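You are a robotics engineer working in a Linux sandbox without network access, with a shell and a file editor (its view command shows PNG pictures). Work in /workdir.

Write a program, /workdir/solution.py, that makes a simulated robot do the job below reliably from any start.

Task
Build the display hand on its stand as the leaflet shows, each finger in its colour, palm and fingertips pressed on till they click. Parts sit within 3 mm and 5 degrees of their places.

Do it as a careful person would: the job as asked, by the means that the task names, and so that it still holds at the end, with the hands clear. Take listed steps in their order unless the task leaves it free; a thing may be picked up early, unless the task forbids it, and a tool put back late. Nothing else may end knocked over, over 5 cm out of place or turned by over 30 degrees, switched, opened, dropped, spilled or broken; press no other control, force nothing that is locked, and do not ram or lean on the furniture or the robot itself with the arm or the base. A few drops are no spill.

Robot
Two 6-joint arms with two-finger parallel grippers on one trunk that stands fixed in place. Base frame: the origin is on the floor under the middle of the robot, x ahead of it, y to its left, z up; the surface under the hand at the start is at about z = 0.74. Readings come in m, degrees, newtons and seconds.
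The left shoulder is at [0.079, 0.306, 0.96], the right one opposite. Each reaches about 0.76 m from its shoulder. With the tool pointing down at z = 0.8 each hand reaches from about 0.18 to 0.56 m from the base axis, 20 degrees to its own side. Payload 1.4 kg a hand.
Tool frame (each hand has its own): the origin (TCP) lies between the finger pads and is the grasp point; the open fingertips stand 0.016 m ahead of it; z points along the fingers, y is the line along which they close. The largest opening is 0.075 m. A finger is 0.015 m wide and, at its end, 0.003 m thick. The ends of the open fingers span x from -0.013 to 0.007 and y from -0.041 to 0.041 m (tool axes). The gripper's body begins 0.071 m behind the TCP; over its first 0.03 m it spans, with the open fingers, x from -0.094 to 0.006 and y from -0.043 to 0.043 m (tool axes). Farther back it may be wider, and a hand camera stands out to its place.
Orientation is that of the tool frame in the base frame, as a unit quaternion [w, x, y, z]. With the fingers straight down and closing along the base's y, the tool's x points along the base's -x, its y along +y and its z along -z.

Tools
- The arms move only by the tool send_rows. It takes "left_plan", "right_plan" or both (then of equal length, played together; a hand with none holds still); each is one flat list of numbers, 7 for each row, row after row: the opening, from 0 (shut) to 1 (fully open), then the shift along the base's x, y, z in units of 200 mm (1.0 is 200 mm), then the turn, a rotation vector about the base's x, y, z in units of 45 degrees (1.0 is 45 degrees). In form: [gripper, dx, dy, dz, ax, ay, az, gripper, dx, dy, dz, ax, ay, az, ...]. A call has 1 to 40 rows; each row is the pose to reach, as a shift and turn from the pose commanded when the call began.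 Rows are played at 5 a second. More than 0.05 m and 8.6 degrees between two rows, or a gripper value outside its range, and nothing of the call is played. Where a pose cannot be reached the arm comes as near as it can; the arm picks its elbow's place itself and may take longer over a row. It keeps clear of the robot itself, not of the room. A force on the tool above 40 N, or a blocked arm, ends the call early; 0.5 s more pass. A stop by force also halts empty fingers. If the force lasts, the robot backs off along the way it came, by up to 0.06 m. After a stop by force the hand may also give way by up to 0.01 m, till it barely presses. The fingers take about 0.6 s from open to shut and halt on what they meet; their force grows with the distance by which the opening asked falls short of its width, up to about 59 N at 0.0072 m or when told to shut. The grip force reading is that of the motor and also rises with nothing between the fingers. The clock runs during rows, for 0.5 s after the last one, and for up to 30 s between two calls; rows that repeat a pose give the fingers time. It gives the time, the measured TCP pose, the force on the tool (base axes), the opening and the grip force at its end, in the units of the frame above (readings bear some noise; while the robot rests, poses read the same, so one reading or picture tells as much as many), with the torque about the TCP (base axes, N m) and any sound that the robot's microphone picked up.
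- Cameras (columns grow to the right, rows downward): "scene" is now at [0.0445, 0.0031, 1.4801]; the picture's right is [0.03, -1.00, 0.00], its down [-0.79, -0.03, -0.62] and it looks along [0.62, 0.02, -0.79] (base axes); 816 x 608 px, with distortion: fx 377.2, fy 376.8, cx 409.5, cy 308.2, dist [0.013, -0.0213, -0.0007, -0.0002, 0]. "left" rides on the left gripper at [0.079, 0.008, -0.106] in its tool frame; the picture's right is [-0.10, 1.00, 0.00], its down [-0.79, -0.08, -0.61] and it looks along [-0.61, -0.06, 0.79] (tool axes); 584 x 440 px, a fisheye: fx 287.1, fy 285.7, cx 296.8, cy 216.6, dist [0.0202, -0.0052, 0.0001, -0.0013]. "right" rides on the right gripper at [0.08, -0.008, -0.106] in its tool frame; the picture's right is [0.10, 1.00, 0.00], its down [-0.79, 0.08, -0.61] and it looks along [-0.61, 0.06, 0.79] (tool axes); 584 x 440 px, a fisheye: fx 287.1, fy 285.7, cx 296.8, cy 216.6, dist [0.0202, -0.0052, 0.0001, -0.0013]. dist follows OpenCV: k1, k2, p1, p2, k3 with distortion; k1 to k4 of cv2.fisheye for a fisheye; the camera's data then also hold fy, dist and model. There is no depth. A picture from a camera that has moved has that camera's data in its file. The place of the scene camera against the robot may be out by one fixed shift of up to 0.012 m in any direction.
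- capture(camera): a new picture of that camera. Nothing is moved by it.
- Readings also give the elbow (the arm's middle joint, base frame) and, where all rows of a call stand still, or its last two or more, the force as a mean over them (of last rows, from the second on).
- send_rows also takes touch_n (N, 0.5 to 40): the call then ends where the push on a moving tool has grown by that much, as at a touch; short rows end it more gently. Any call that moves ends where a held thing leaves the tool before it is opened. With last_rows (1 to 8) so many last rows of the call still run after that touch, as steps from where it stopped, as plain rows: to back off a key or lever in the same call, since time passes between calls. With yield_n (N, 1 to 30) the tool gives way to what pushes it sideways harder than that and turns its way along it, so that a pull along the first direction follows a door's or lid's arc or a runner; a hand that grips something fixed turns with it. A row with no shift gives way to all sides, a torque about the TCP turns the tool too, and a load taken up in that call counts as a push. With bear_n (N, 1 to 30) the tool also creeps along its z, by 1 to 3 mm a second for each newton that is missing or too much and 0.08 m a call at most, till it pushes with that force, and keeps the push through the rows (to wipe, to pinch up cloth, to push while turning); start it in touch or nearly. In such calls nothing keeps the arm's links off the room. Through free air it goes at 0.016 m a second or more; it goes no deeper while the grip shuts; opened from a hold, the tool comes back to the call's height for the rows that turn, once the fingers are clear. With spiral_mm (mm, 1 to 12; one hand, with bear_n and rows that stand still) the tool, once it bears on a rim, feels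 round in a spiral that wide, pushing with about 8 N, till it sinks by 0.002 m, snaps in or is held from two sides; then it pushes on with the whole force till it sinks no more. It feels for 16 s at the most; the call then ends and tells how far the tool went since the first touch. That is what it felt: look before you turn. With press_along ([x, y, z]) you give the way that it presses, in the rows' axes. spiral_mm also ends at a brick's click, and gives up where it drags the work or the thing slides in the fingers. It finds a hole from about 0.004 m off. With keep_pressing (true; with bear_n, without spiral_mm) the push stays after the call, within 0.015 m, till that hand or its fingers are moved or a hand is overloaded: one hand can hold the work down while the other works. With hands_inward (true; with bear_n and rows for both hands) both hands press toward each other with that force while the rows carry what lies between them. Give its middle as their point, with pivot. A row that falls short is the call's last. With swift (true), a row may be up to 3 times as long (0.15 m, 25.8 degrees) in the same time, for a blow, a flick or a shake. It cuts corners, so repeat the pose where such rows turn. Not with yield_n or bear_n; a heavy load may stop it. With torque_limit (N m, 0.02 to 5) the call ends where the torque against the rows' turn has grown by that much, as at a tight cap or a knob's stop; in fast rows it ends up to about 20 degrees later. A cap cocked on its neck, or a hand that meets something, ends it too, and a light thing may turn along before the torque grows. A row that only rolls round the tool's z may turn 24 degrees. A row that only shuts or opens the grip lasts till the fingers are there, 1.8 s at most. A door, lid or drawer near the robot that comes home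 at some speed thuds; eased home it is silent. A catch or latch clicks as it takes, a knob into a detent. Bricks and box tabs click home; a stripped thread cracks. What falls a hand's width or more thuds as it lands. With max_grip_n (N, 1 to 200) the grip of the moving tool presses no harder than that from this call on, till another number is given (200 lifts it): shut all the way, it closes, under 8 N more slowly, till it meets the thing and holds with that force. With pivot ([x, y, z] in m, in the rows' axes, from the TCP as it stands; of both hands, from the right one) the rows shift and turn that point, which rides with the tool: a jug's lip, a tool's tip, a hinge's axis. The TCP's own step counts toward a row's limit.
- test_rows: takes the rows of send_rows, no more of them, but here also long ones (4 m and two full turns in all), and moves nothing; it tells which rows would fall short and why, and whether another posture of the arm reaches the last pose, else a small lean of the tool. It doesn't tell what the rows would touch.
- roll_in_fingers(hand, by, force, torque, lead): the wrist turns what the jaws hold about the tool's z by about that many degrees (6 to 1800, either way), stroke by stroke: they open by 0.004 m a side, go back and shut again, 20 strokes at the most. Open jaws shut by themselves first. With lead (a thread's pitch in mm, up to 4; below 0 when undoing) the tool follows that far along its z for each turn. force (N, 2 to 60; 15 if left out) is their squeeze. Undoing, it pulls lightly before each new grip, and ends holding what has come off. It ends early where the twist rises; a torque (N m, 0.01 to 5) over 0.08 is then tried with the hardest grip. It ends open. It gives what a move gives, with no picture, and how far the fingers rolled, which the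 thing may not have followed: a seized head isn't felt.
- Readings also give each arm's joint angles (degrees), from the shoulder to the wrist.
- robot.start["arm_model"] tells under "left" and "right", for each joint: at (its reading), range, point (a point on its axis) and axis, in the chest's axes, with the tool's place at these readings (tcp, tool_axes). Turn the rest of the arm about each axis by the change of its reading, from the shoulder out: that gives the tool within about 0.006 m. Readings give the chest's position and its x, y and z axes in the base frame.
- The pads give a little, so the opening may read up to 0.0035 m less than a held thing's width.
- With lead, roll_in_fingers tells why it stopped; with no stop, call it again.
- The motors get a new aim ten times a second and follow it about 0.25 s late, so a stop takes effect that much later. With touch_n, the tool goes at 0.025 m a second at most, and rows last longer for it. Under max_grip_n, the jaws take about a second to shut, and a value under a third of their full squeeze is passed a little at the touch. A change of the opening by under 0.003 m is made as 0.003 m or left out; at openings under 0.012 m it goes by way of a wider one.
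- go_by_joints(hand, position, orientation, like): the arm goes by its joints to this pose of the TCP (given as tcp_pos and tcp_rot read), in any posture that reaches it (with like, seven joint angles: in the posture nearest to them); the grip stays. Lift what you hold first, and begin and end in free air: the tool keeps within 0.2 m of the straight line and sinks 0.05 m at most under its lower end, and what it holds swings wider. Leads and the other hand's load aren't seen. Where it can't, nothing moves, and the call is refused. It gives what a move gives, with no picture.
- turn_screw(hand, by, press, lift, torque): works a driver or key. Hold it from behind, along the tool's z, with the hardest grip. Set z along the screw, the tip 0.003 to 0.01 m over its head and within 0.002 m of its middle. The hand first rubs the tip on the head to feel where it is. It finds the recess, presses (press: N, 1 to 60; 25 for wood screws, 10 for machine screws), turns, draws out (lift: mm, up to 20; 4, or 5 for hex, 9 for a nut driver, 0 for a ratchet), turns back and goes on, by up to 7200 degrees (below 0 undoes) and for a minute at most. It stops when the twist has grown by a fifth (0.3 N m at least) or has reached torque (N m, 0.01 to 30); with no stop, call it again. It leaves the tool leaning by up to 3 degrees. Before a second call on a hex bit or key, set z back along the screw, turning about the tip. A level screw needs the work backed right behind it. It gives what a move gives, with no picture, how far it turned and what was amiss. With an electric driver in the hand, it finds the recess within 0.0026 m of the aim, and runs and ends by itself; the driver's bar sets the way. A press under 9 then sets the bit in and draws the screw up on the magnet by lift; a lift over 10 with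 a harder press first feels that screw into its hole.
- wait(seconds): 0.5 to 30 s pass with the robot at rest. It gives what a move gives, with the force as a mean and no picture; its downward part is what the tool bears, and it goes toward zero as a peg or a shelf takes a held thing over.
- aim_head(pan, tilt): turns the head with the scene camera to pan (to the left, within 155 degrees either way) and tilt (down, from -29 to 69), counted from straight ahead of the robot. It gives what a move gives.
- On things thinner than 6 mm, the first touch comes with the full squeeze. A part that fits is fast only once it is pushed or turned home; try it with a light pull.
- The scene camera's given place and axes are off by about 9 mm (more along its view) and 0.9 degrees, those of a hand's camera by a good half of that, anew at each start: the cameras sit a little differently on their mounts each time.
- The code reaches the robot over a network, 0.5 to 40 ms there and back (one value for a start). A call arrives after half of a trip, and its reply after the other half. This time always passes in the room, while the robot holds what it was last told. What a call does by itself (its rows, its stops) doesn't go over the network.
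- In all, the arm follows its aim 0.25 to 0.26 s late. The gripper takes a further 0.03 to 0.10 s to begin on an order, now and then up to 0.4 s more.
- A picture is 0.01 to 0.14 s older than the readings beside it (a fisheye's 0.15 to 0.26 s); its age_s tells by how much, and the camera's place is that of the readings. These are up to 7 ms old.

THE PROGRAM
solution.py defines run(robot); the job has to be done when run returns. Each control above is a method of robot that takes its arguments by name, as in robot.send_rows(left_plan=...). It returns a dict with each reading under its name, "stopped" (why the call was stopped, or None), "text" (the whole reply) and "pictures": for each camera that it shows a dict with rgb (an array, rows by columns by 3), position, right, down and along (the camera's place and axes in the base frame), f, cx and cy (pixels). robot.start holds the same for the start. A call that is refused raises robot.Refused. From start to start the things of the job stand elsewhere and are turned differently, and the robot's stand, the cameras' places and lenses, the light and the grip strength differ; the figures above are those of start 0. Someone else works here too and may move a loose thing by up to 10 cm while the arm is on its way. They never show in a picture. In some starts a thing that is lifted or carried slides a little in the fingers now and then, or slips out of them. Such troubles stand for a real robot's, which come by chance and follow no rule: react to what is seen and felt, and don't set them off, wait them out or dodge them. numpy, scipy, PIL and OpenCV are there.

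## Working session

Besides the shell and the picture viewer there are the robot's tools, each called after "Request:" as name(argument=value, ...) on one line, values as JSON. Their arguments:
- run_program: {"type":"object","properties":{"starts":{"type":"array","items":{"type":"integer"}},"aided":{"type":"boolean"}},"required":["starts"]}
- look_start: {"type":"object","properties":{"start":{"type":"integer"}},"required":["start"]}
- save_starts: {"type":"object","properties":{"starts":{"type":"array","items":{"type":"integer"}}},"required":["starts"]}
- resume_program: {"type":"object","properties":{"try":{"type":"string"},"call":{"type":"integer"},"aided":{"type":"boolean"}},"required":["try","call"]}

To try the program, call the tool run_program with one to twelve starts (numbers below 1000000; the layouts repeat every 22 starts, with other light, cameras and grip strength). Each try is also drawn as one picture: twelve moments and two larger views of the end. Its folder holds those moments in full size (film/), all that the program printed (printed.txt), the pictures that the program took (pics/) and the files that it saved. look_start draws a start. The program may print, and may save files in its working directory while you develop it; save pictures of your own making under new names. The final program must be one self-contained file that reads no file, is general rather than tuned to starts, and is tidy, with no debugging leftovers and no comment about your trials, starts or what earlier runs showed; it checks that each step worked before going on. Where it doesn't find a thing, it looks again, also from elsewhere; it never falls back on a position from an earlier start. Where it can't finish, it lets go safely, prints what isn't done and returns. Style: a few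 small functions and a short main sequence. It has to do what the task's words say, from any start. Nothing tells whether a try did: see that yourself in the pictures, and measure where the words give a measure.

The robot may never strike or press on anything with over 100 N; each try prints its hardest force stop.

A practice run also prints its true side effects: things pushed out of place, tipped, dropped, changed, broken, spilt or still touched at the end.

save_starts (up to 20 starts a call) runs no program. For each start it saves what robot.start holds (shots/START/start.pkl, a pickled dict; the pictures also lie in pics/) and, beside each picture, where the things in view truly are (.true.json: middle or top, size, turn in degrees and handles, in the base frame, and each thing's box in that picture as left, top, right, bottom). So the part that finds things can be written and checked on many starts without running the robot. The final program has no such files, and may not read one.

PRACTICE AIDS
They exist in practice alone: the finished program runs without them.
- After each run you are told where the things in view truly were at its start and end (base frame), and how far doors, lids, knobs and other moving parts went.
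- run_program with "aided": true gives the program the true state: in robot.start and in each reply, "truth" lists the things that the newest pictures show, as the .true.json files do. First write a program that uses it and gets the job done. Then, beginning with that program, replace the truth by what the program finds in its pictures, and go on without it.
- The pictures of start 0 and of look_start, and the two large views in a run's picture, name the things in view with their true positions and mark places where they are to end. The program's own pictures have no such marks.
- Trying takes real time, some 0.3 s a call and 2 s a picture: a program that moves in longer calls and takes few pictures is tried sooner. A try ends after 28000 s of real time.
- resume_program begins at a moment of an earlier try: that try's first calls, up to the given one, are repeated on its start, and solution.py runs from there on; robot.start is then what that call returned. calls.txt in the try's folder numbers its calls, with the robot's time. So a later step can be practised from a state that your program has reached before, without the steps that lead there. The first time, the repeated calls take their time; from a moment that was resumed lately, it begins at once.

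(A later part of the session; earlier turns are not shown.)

View /workdir/v/a.png

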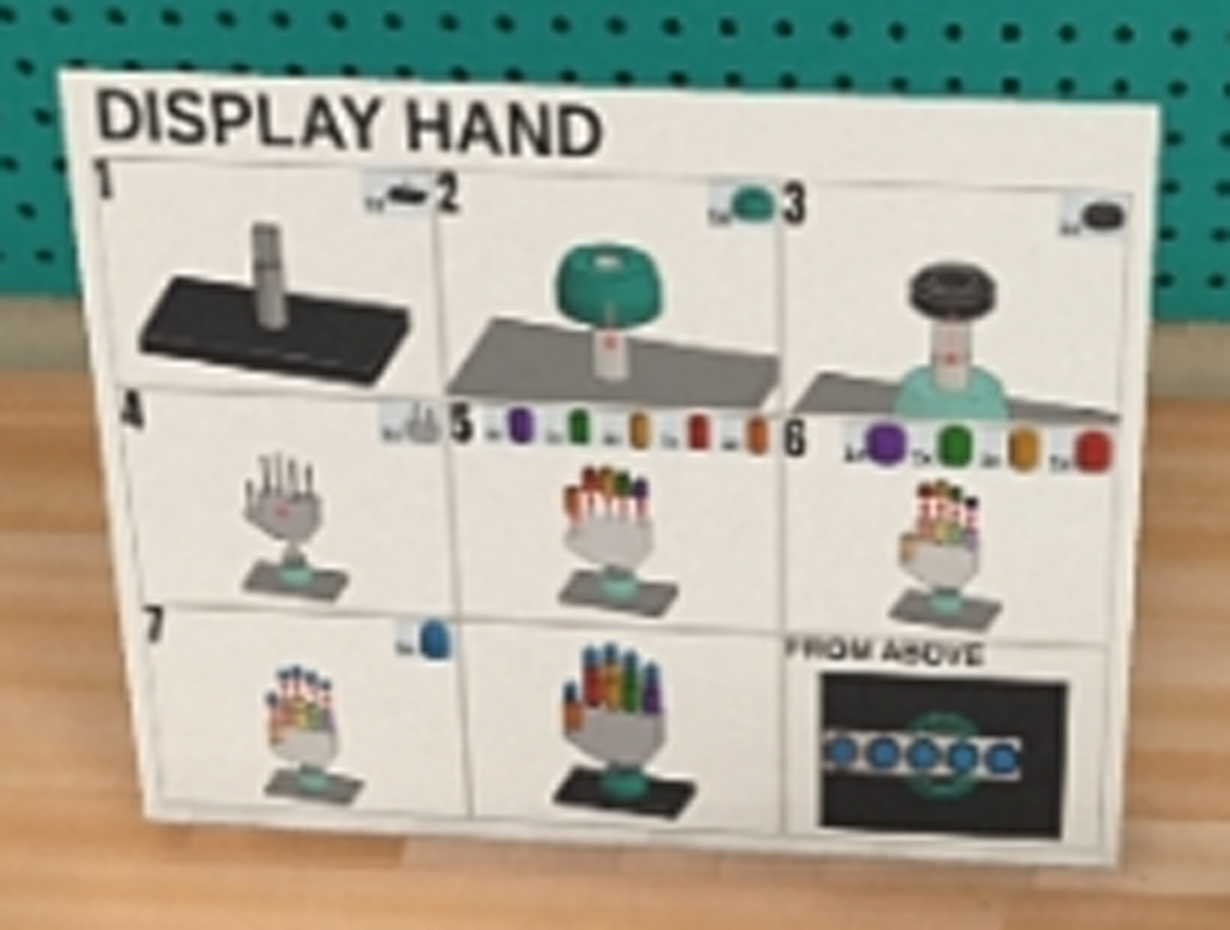

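View /workdir/v/b.png

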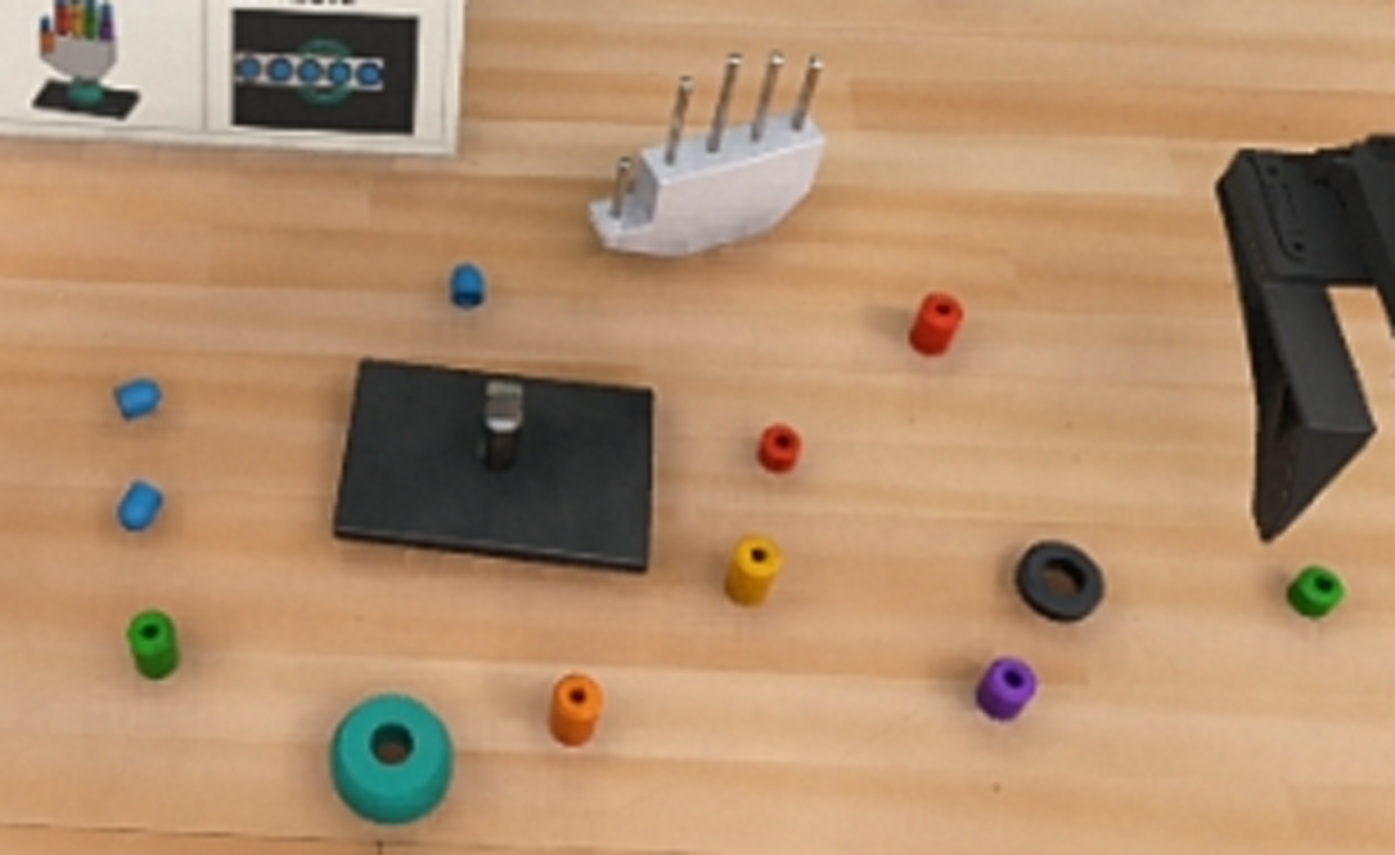

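View /workdir/v/m0.png

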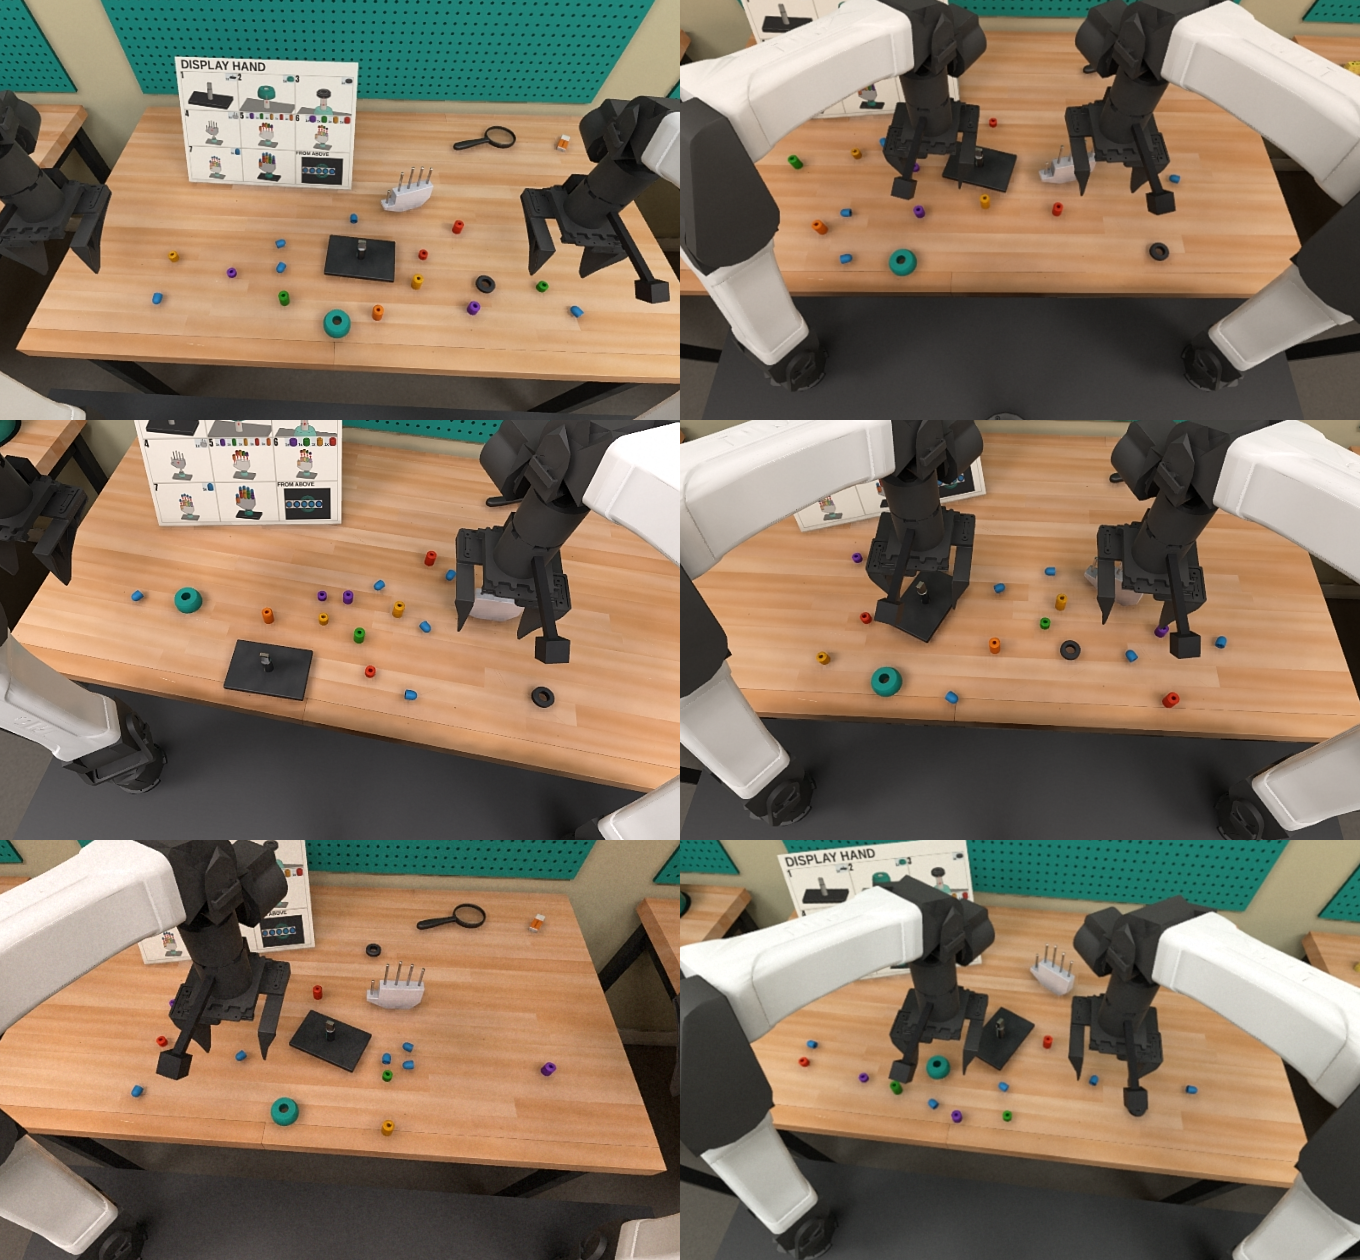

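```bash
cd /workdir; python3 -c "
import json,pickle,numpy as np
for i in range(22):
    T={}
    for c in ['scene','left','right']:
        for t in json.load(open(f'shots/{i}/pics/000_{c}.true.json'))['things']:
            T[(t['name'],tuple(t['centre']))]=t
    s=pickle.load(open(f'shots/{i}/start.pkl','rb'))
    print('==',i,len(T),s['head pan, tilt'],s['chest position'],s['left_tcp_pos'],s['right_tcp_pos'])
    for k in sorted(T):
        t=T[k]
        if t['name'] in('hand stand','palm','cuff','wrist ring'): print('   ',t['name'],t['centre'],t['yaw'],t['tilt'],t['foot_top_z'])
    print('    tips',[(t['centre'][:2],t['yaw'],t['tilt']) for k,t in T.items() if k[0]=='fingertip'])
    print('    segs',[(t['centre'][:2],t['size'][2],t['tilt']) for k,t in T.items() if 'segment' in k[0]])
    print('    oth',[(t['name'],t['centre']) for k,t in T.items() if 'segment' not in k[0] and k[0] not in ('hand stand','palm','cuff','wrist ring','fingertip')])
"
```

```text
== 0 16 [2.0, 51.9] [-0.0, 0.0001, 0.96] [0.2996, 0.3988, 0.991] [0.3365, -0.3269, 0.9704]
    cuff [0.325, 0.005, 0.752] -53.0 0 [0.74, 0.764]
    hand stand [0.476, -0.042, 0.777] -95.0 0 [0.74, 0.814]
    palm [0.629, -0.149, 0.809] -69.0 0 [0.74, 0.879]
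    wrist ring [0.423, -0.303, 0.747] 41.0 0 [0.74, 0.754]
    tips [([0.36, 0.375], -177.0, 90), ([0.506, 0.138], -61.0, 90), ([0.442, 0.131], 160.0, 90)]
    segs [([0.346, -0.074], 0.034, 0), ([0.562, -0.266], 0.031, 0), ([0.488, -0.18], 0.018, 0), ([0.416, -0.158], 0.036, 0), ([0.46, 0.37], 0.022, 0), ([0.369, 0.114], 0.032, 0), ([0.421, -0.418], 0.019, 0), ([0.366, -0.266], 0.025, 0), ([0.427, 0.234], 0.015, 0)]
    oth []
== 1 16 [0.3, 63.2] [0.0001, 0.0, 0.96] [0.3178, 0.107, 0.9701] [0.2977, -0.1515, 0.9914]
    cuff [0.258, 0.207, 0.752] 49.0 0 [0.74, 0.764]
    hand stand [0.488, 0.061, 0.777] -105.0 0 [0.74, 0.814]
    palm [0.463, -0.131, 0.809] -76.0 0 [0.74, 0.879]
    wrist ring [0.284, -0.314, 0.747] -3.0 0 [0.74, 0.754]
    tips [([0.265, 0.32], -75.0, 90), ([0.519, -0.214], -126.0, 90), ([0.367, 0.342], 94.0, 90)]
    segs [([0.329, 0.384], 0.034, 0), ([0.375, -0.109], 0.031, 0), ([0.612, 0.034], 0.018, 0), ([0.391, 0.046], 0.036, 0), ([0.517, 0.346], 0.022, 0), ([0.489, 0.475], 0.032, 0), ([0.544, -0.333], 0.019, 0), ([0.369, 0.185], 0.025, 0), ([0.483, 0.209], 0.015, 0)]
    oth []
== 2 16 [11.2, 62.5] [0.0001, -0.0, 0.96] [0.2588, 0.4636, 1.0176] [0.3035, -0.1376, 0.996]
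    cuff [0.395, 0.394, 0.752] -140.0 0 [0.74, 0.764]
    hand stand [0.28, 0.19, 0.777] -88.0 0 [0.74, 0.814]
    palm [0.484, -0.202, 0.809] -88.0 0 [0.74, 0.879]
    wrist ring [0.324, -0.311, 0.747] -162.0 0 [0.74, 0.754]
    tips [([0.506, 0.015], 143.0, 90), ([0.56, -0.13], 157.0, 90), ([0.383, 0.502], 151.0, 90)]
    segs [([0.387, 0.221], 0.034, 0), ([0.593, -0.085], 0.031, 0), ([0.311, 0.003], 0.018, 0), ([0.45, -0.032], 0.036, 0), ([0.404, 0.112], 0.022, 0), ([0.379, 0.036], 0.032, 0), ([0.616, -0.271], 0.019, 0), ([0.463, 0.072], 0.025, 0), ([0.459, 0.126], 0.015, 0)]
    oth []
== 3 16 [3.0, 63.3] [0.0001, 0.0001, 0.96] [0.3098, 0.1274, 0.9702] [0.2949, -0.1567, 0.9706]
    cuff [0.264, 0.237, 0.752] -35.0 0 [0.74, 0.764]
    hand stand [0.433, 0.188, 0.777] -25.0 0 [0.74, 0.814]
    palm [0.478, -0.182, 0.809] -123.0 0 [0.74, 0.879]
    wrist ring [0.342, -0.098, 0.747] 42.0 0 [0.74, 0.754]
    tips [([0.474, 0.043], -61.0, 90), ([0.336, -0.211], 32.0, 90), ([0.238, 0.114], -122.0, 90)]
    segs [([0.34, 0.045], 0.034, 0), ([0.25, -0.271], 0.031, 0), ([0.391, 0.301], 0.018, 0), ([0.44, -0.08], 0.036, 0), ([0.303, 0.362], 0.022, 0), ([0.559, 0.306], 0.032, 0), ([0.395, -0.05], 0.019, 0), ([0.389, -0.273], 0.025, 0), ([0.535, 0.349], 0.015, 0)]
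    oth []
== 4 16 [5.0, 59.5] [0.0002, 0.0001, 0.96] [0.295, 0.1571, 1.0126] [0.2712, -0.4483, 1.008]
    cuff [0.313, 0.123, 0.752] -56.0 0 [0.74, 0.764]
    hand stand [0.48, 0.046, 0.777] -113.0 0 [0.74, 0.814]
    palm [0.589, -0.086, 0.809] -89.0 0 [0.74, 0.879]
    wrist ring [0.75, -0.041, 0.747] -101.0 0 [0.74, 0.754]
    tips [([0.428, 0.231], 140.0, 90), ([0.443, -0.073], -5.0, 90), ([0.334, 0.422], 168.0, 90)]
    segs [([0.638, 0.184], 0.034, 0), ([0.601, 0.084], 0.031, 0), ([0.453, 0.406], 0.018, 0), ([0.289, -0.073], 0.036, 0), ([0.527, 0.302], 0.022, 0), ([0.542, 0.237], 0.032, 0), ([0.401, -0.074], 0.019, 0), ([0.436, -0.394], 0.025, 0), ([0.555, 0.409], 0.015, 0)]
    oth []
== 5 16 [6.2, 57.5] [0.0001, -0.0, 0.9601] [0.3042, 0.1383, 0.9702] [0.3139, -0.1108, 0.9702]
    cuff [0.415, 0.21, 0.752] -85.0 0 [0.74, 0.764]
    hand stand [0.513, 0.081, 0.777] 153.0 0 [0.74, 0.814]
    palm [0.693, -0.026, 0.809] -125.0 0 [0.74, 0.879]
    wrist ring [0.369, -0.227, 0.747] -161.0 0 [0.74, 0.754]
    tips [([0.328, 0.202], 55.0, 90), ([0.424, -0.138], -22.0, 90), ([0.385, 0.06], 61.0, 90)]
    segs [([0.595, 0.247], 0.034, 0), ([0.506, -0.03], 0.031, 0), ([0.393, 0.512], 0.018, 0), ([0.564, -0.195], 0.036, 0), ([0.534, 0.266], 0.022, 0), ([0.351, 0.286], 0.032, 0), ([0.318, 0.042], 0.019, 0), ([0.303, 0.145], 0.025, 0), ([0.371, 0.367], 0.015, 0)]
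    oth []
== 6 16 [11.4, 62.4] [0.0, -0.0001, 0.9601] [0.3033, 0.1411, 0.9913] [0.3083, -0.129, 0.9976]
    cuff [0.448, 0.212, 0.752] 66.0 0 [0.74, 0.764]
    hand stand [0.493, 0.051, 0.777] 136.0 0 [0.74, 0.814]
    palm [0.555, -0.124, 0.809] -82.0 0 [0.74, 0.879]
    wrist ring [0.336, -0.036, 0.747] 174.0 0 [0.74, 0.754]
    tips [([0.335, 0.075], -103.0, 90), ([0.453, -0.203], -15.0, 90), ([0.342, 0.275], 38.0, 90)]
    segs [([0.3, -0.228], 0.034, 0), ([0.351, -0.114], 0.031, 0), ([0.399, 0.298], 0.018, 0), ([0.527, -0.313], 0.036, 0), ([0.384, 0.4], 0.022, 0), ([0.556, 0.346], 0.032, 0), ([0.613, -0.061], 0.019, 0), ([0.479, -0.116], 0.025, 0), ([0.278, 0.037], 0.015, 0)]
    oth []
== 7 16 [0.1, 62.2] [-0.0003, 0.0001, 0.9599] [0.3205, 0.0956, 0.9701] [0.3632, -0.2426, 0.9699]
    cuff [0.326, 0.224, 0.752] -119.0 0 [0.74, 0.764]
    hand stand [0.464, 0.005, 0.777] 106.0 0 [0.74, 0.814]
    palm [0.592, -0.161, 0.809] -93.0 0 [0.74, 0.879]
    wrist ring [0.337, -0.211, 0.747] -117.0 0 [0.74, 0.754]
    tips [([0.273, 0.293], -75.0, 90), ([0.198, -0.099], 150.0, 90), ([0.466, 0.192], -159.0, 90)]
    segs [([0.511, 0.224], 0.034, 0), ([0.5, -0.272], 0.031, 0), ([0.254, -0.138], 0.018, 0), ([0.223, 0.086], 0.036, 0), ([0.352, 0.036], 0.022, 0), ([0.403, 0.373], 0.032, 0), ([0.325, -0.404], 0.019, 0), ([0.353, -0.031], 0.025, 0), ([0.248, 0.003], 0.015, 0)]
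    oth []
== 8 16 [0.7, 60.9] [-0.0002, -0.0001, 0.96] [0.2707, 0.0358, 0.9701] [0.308, -0.2455, 0.9703]
    cuff [0.44, 0.143, 0.752] 167.0 0 [0.74, 0.764]
    hand stand [0.352, -0.143, 0.777] -115.0 0 [0.74, 0.814]
    palm [0.491, -0.169, 0.809] -83.0 0 [0.74, 0.879]
    wrist ring [0.299, -0.309, 0.747] 169.0 0 [0.74, 0.754]
    tips [([0.453, -0.007], -55.0, 90), ([0.427, -0.303], 72.0, 90), ([0.421, 0.309], 75.0, 90)]
    segs [([0.333, 0.259], 0.034, 0), ([0.655, -0.141], 0.031, 0), ([0.434, 0.268], 0.018, 0), ([0.33, 0.045], 0.036, 0), ([0.535, 0.207], 0.022, 0), ([0.322, 0.169], 0.032, 0), ([0.489, -0.311], 0.019, 0), ([0.236, -0.098], 0.025, 0), ([0.338, 0.334], 0.015, 0)]
    oth []
== 9 16 [21.8, 62.5] [-0.0, 0.0001, 0.9601] [0.3331, 0.2097, 0.9696] [0.2668, -0.0534, 0.9703]
    cuff [0.397, 0.121, 0.752] -104.0 0 [0.74, 0.764]
    hand stand [0.388, 0.265, 0.777] 94.0 0 [0.74, 0.814]
    palm [0.548, 0.076, 0.809] -97.0 0 [0.74, 0.879]
    wrist ring [0.31, -0.087, 0.747] -65.0 0 [0.74, 0.754]
    tips [([0.302, 0.144], 156.0, 90), ([0.314, -0.165], 48.0, 90), ([0.487, 0.494], -8.0, 90)]
    segs [([0.592, 0.397], 0.034, 0), ([0.561, -0.168], 0.031, 0), ([0.409, 0.507], 0.018, 0), ([0.551, -0.102], 0.036, 0), ([0.546, 0.322], 0.022, 0), ([0.623, 0.23], 0.032, 0), ([0.448, -0.121], 0.019, 0), ([0.319, 0.002], 0.025, 0), ([0.246, 0.364], 0.015, 0)]
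    oth []
== 10 16 [11.7, 58.9] [0.0002, -0.0001, 0.9601] [0.2624, 0.4638, 0.9688] [0.2614, -0.0819, 1.0157]
    cuff [0.598, 0.429, 0.752] 179.0 0 [0.74, 0.764]
    hand stand [0.468, -0.011, 0.777] 16.0 0 [0.74, 0.814]
    palm [0.6, -0.073, 0.809] -96.0 0 [0.74, 0.879]
    wrist ring [0.564, 0.167, 0.747] 39.0 0 [0.74, 0.754]
    tips [([0.363, 0.19], 100.0, 90), ([0.451, 0.179], 23.0, 90), ([0.401, 0.487], 164.0, 90)]
    segs [([0.443, 0.57], 0.034, 0), ([0.657, -0.127], 0.031, 0), ([0.53, 0.307], 0.018, 0), ([0.438, 0.133], 0.036, 0), ([0.358, 0.462], 0.022, 0), ([0.422, 0.436], 0.032, 0), ([0.286, 0.098], 0.019, 0), ([0.679, 0.029], 0.025, 0), ([0.422, 0.365], 0.015, 0)]
    oth []
== 11 16 [5.7, 60.8] [0.0002, -0.0, 0.9601] [0.2659, 0.0664, 0.9705] [0.302, -0.1405, 0.995]
    cuff [0.569, 0.234, 0.752] 6.0 0 [0.74, 0.764]
    hand stand [0.389, 0.22, 0.777] -98.0 0 [0.74, 0.814]
    palm [0.597, -0.163, 0.809] -85.0 0 [0.74, 0.879]
    wrist ring [0.373, -0.126, 0.747] 110.0 0 [0.74, 0.754]
    tips [([0.219, 0.113], -160.0, 90), ([0.509, -0.217], 83.0, 90), ([0.498, 0.194], 116.0, 90)]
    segs [([0.505, 0.05], 0.034, 0), ([0.233, -0.324], 0.031, 0), ([0.311, -0.006], 0.018, 0), ([0.542, -0.078], 0.036, 0), ([0.302, 0.477], 0.022, 0), ([0.257, 0.173], 0.032, 0), ([0.385, -0.029], 0.019, 0), ([0.264, 0.029], 0.025, 0), ([0.562, 0.025], 0.015, 0)]
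    oth []
== 12 16 [5.7, 59.7] [0.0001, 0.0, 0.9601] [0.2935, 0.1594, 1.0258] [0.2545, -0.0973, 1.0233]
    cuff [0.417, 0.22, 0.752] 95.0 0 [0.74, 0.764]
    hand stand [0.527, 0.083, 0.777] 178.0 0 [0.74, 0.814]
    palm [0.473, -0.052, 0.809] -64.0 0 [0.74, 0.879]
    wrist ring [0.332, 0.283, 0.747] -110.0 0 [0.74, 0.754]
    tips [([0.406, 0.051], -165.0, 90), ([0.308, -0.178], 70.0, 90), ([0.293, 0.124], 125.0, 90)]
    segs [([0.43, 0.386], 0.034, 0), ([0.401, -0.221], 0.031, 0), ([0.245, 0.412], 0.018, 0), ([0.356, -0.295], 0.036, 0), ([0.475, 0.283], 0.022, 0), ([0.319, 0.415], 0.032, 0), ([0.588, -0.112], 0.019, 0), ([0.476, -0.161], 0.025, 0), ([0.405, 0.122], 0.015, 0)]
    oth []
== 13 16 [3.3, 59.5] [0.0001, 0.0, 0.9601] [0.2903, 0.4216, 0.9921] [0.3606, -0.2737, 0.9702]
    cuff [0.435, 0.155, 0.752] 37.0 0 [0.74, 0.764]
    hand stand [0.412, -0.108, 0.777] -97.0 0 [0.74, 0.814]
    palm [0.672, -0.194, 0.809] -121.0 0 [0.74, 0.879]
    wrist ring [0.528, -0.046, 0.747] 8.0 0 [0.74, 0.754]
    tips [([0.624, 0.086], 133.0, 90), ([0.363, -0.225], 136.0, 90), ([0.303, 0.265], 109.0, 90)]
    segs [([0.526, 0.186], 0.034, 0), ([0.277, -0.071], 0.031, 0), ([0.521, 0.039], 0.018, 0), ([0.466, -0.377], 0.036, 0), ([0.376, 0.352], 0.022, 0), ([0.526, 0.268], 0.032, 0), ([0.453, -0.308], 0.019, 0), ([0.566, 0.012], 0.025, 0), ([0.426, 0.3], 0.015, 0)]
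    oth []
== 14 16 [9.0, 56.9] [-0.0, 0.0002, 0.96] [0.2781, 0.4395, 0.9666] [0.3325, -0.2115, 0.9932]
    cuff [0.426, 0.491, 0.752] -55.0 0 [0.74, 0.764]
    hand stand [0.519, 0.026, 0.777] -62.0 0 [0.74, 0.814]
    palm [0.646, -0.176, 0.809] -102.0 0 [0.74, 0.879]
    wrist ring [0.671, -0.07, 0.747] -73.0 0 [0.74, 0.754]
    tips [([0.395, 0.13], -171.0, 90), ([0.357, -0.15], -57.0, 90), ([0.548, 0.385], -115.0, 90)]
    segs [([0.383, -0.076], 0.034, 0), ([0.424, -0.177], 0.031, 0), ([0.496, 0.337], 0.018, 0), ([0.384, 0.039], 0.036, 0), ([0.582, 0.269], 0.022, 0), ([0.441, 0.238], 0.032, 0), ([0.443, -0.293], 0.019, 0), ([0.663, -0.003], 0.025, 0), ([0.519, 0.197], 0.015, 0)]
    oth []
== 15 16 [-1.6, 52.5] [0.0, -0.0, 0.96] [0.293, 0.4107, 0.9674] [0.3005, -0.255, 0.9703]
    cuff [0.562, 0.071, 0.752] -9.0 0 [0.74, 0.764]
    hand stand [0.341, -0.108, 0.777] 96.0 0 [0.74, 0.814]
    palm [0.715, -0.144, 0.809] -88.0 0 [0.74, 0.879]
    wrist ring [0.379, -0.464, 0.747] -75.0 0 [0.74, 0.754]
    tips [([0.538, -0.054], -19.0, 90), ([0.53, -0.162], 169.0, 90), ([0.392, 0.115], -36.0, 90)]
    segs [([0.415, 0.343], 0.034, 0), ([0.536, -0.106], 0.031, 0), ([0.625, 0.248], 0.018, 0), ([0.445, -0.339], 0.036, 0), ([0.333, 0.277], 0.022, 0), ([0.432, 0.227], 0.032, 0), ([0.549, -0.205], 0.019, 0), ([0.587, -0.097], 0.025, 0), ([0.464, -0.094], 0.015, 0)]
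    oth []
== 16 16 [3.3, 57.5] [-0.0, 0.0001, 0.9599] [0.2893, 0.1664, 1.0126] [0.3067, -0.1307, 0.9687]
    cuff [0.388, 0.266, 0.752] 63.0 0 [0.74, 0.764]
    hand stand [0.516, 0.136, 0.777] -67.0 0 [0.74, 0.814]
    palm [0.703, -0.082, 0.809] -64.0 0 [0.74, 0.879]
    wrist ring [0.505, -0.211, 0.747] 89.0 0 [0.74, 0.754]
    tips [([0.537, 0.271], -9.0, 90), ([0.389, -0.258], -174.0, 90), ([0.391, 0.379], -50.0, 90)]
    segs [([0.305, 0.204], 0.034, 0), ([0.409, 0.079], 0.031, 0), ([0.551, 0.342], 0.018, 0), ([0.379, 0.171], 0.036, 0), ([0.337, -0.035], 0.022, 0), ([0.362, 0.015], 0.032, 0), ([0.579, -0.307], 0.019, 0), ([0.288, -0.124], 0.025, 0), ([0.44, 0.353], 0.015, 0)]
    oth []
== 17 16 [-6.8, 60.7] [0.0, 0.0003, 0.96] [0.292, 0.4147, 0.9691] [0.3277, -0.2199, 0.9702]
    cuff [0.462, 0.126, 0.752] -177.0 0 [0.74, 0.764]
    hand stand [0.478, -0.03, 0.777] -106.0 0 [0.74, 0.814]
    palm [0.531, -0.267, 0.809] -86.0 0 [0.74, 0.879]
    wrist ring [0.45, -0.526, 0.747] -128.0 0 [0.74, 0.754]
    tips [([0.405, 0.248], 29.0, 90), ([0.375, 0.058], 37.0, 90), ([0.502, 0.183], 20.0, 90)]
    segs [([0.379, -0.215], 0.034, 0), ([0.317, -0.055], 0.031, 0), ([0.612, -0.143], 0.018, 0), ([0.674, -0.083], 0.036, 0), ([0.287, 0.317], 0.022, 0), ([0.669, 0.069], 0.032, 0), ([0.602, -0.023], 0.019, 0), ([0.369, -0.363], 0.025, 0), ([0.391, 0.102], 0.015, 0)]
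    oth []
== 18 16 [4.1, 53.1] [-0.0001, -0.0002, 0.96] [0.2902, 0.4211, 0.9677] [0.3019, -0.2528, 0.9704]
    cuff [0.447, 0.134, 0.752] -163.0 0 [0.74, 0.764]
    hand stand [0.45, -0.093, 0.777] 86.0 0 [0.74, 0.814]
    palm [0.552, -0.295, 0.809] -63.0 0 [0.74, 0.879]
    wrist ring [0.453, -0.228, 0.747] 97.0 0 [0.74, 0.754]
    tips [([0.58, 0.161], 110.0, 90), ([0.54, -0.059], -120.0, 90), ([0.511, 0.097], 119.0, 90)]
    segs [([0.414, 0.389], 0.034, 0), ([0.329, -0.15], 0.031, 0), ([0.51, 0.205], 0.018, 0), ([0.59, -0.162], 0.036, 0), ([0.589, 0.027], 0.022, 0), ([0.36, 0.312], 0.032, 0), ([0.671, -0.176], 0.019, 0), ([0.611, -0.434], 0.025, 0), ([0.383, 0.269], 0.015, 0)]
    oth []
== 19 16 [-1.6, 57.0] [-0.0, 0.0001, 0.96] [0.2635, 0.459, 0.9682] [0.2999, -0.1472, 0.9698]
    cuff [0.351, -0.005, 0.752] -38.0 0 [0.74, 0.764]
    hand stand [0.496, 0.037, 0.777] -90.0 0 [0.74, 0.814]
    palm [0.671, -0.056, 0.809] -100.0 0 [0.74, 0.879]
    wrist ring [0.386, -0.289, 0.747] -121.0 0 [0.74, 0.754]
    tips [([0.478, 0.362], -121.0, 90), ([0.513, 0.15], -176.0, 90), ([0.644, 0.299], 106.0, 90)]
    segs [([0.591, -0.003], 0.034, 0), ([0.371, -0.118], 0.031, 0), ([0.606, 0.153], 0.018, 0), ([0.318, -0.389], 0.036, 0), ([0.426, 0.164], 0.022, 0), ([0.461, 0.282], 0.032, 0), ([0.493, -0.154], 0.019, 0), ([0.516, -0.101], 0.025, 0), ([0.352, 0.393], 0.015, 0)]
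    oth []
== 20 16 [-4.7, 66.9] [-0.0001, 0.0002, 0.96] [0.3016, 0.3922, 0.969] [0.2821, -0.2749, 0.9905]
    cuff [0.604, 0.264, 0.752] 100.0 0 [0.74, 0.764]
    hand stand [0.475, -0.125, 0.777] -9.0 0 [0.74, 0.814]
    palm [0.556, -0.284, 0.809] -120.0 0 [0.74, 0.879]
    wrist ring [0.297, -0.162, 0.747] -23.0 0 [0.74, 0.754]
    tips [([0.626, 0.054], -3.0, 90), ([0.384, 0.08], -178.0, 90), ([0.444, 0.014], 65.0, 90)]
    segs [([0.438, 0.214], 0.034, 0), ([0.336, -0.324], 0.031, 0), ([0.493, 0.342], 0.018, 0), ([0.505, -0.016], 0.036, 0), ([0.34, -0.087], 0.022, 0), ([0.51, 0.238], 0.032, 0), ([0.382, -0.487], 0.019, 0), ([0.425, -0.266], 0.025, 0), ([0.553, 0.098], 0.015, 0)]
    oth []
== 21 16 [8.3, 57.5] [-0.0001, -0.0001, 0.9602] [0.2901, 0.422, 0.9678] [0.3189, -0.2315, 0.9704]
    cuff [0.56, 0.149, 0.752] 116.0 0 [0.74, 0.764]
    hand stand [0.531, 0.026, 0.777] -171.0 0 [0.74, 0.814]
    palm [0.664, -0.163, 0.809] -75.0 0 [0.74, 0.879]
    wrist ring [0.565, -0.15, 0.747] 4.0 0 [0.74, 0.754]
    tips [([0.541, 0.317], -26.0, 90), ([0.713, -0.065], 33.0, 90), ([0.342, 0.324], -8.0, 90)]
    segs [([0.284, 0.331], 0.034, 0), ([0.366, 0.108], 0.031, 0), ([0.418, 0.22], 0.018, 0), ([0.605, -0.285], 0.036, 0), ([0.353, 0.442], 0.022, 0), ([0.429, -0.195], 0.032, 0), ([0.426, -0.302], 0.019, 0), ([0.558, -0.064], 0.025, 0), ([0.29, 0.103], 0.015, 0)]
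    oth []
```

Request:
look_start(start=2)

```text
t: 0.0
left_tcp_pos: [0.2588, 0.4636, 1.0176]
left_tcp_rot: [0.002, -0.003, 1.0, 0.008]
left_wrist_force: [0.2, 0.4, 0.6]
left_ft_torque: [0.01, -0.03, -0.03]
left_width: 0.075
left_finger_force: 0.1
left_joint angles: [-33.6, 4.4, 0.0, 91.4, 83.5, 90.6, -33.3]
left_elbow: [0.0927, 0.322, 1.223]
right_tcp_pos: [0.3035, -0.1376, 0.996]
right_tcp_rot: [0.0, -0.002, 1.0, 0.002]
right_wrist_force: [-0.3, 1.0, 0.2]
right_ft_torque: [-0.02, 0.0, 0.02]
right_width: 0.075
right_finger_force: 0.0
right_joint angles: [29.4, 12.8, 0.0, 86.7, 80.4, 89.8, 29.2]
right_elbow: [0.1279, -0.262, 1.2169]
chest position: [0.0001, -0.0, 0.96]
chest axes: [[1.0, 0.0, 0.0], [0.0, 1.0, 0.0], [0.0, 0.0, 1.0]]
head pan, tilt: [11.2, 62.5]
pictures: runs/003_start2/pics/000_scene.png, runs/003_start2/pics/000_right.png, runs/003_start2/pics/000_left.png
```

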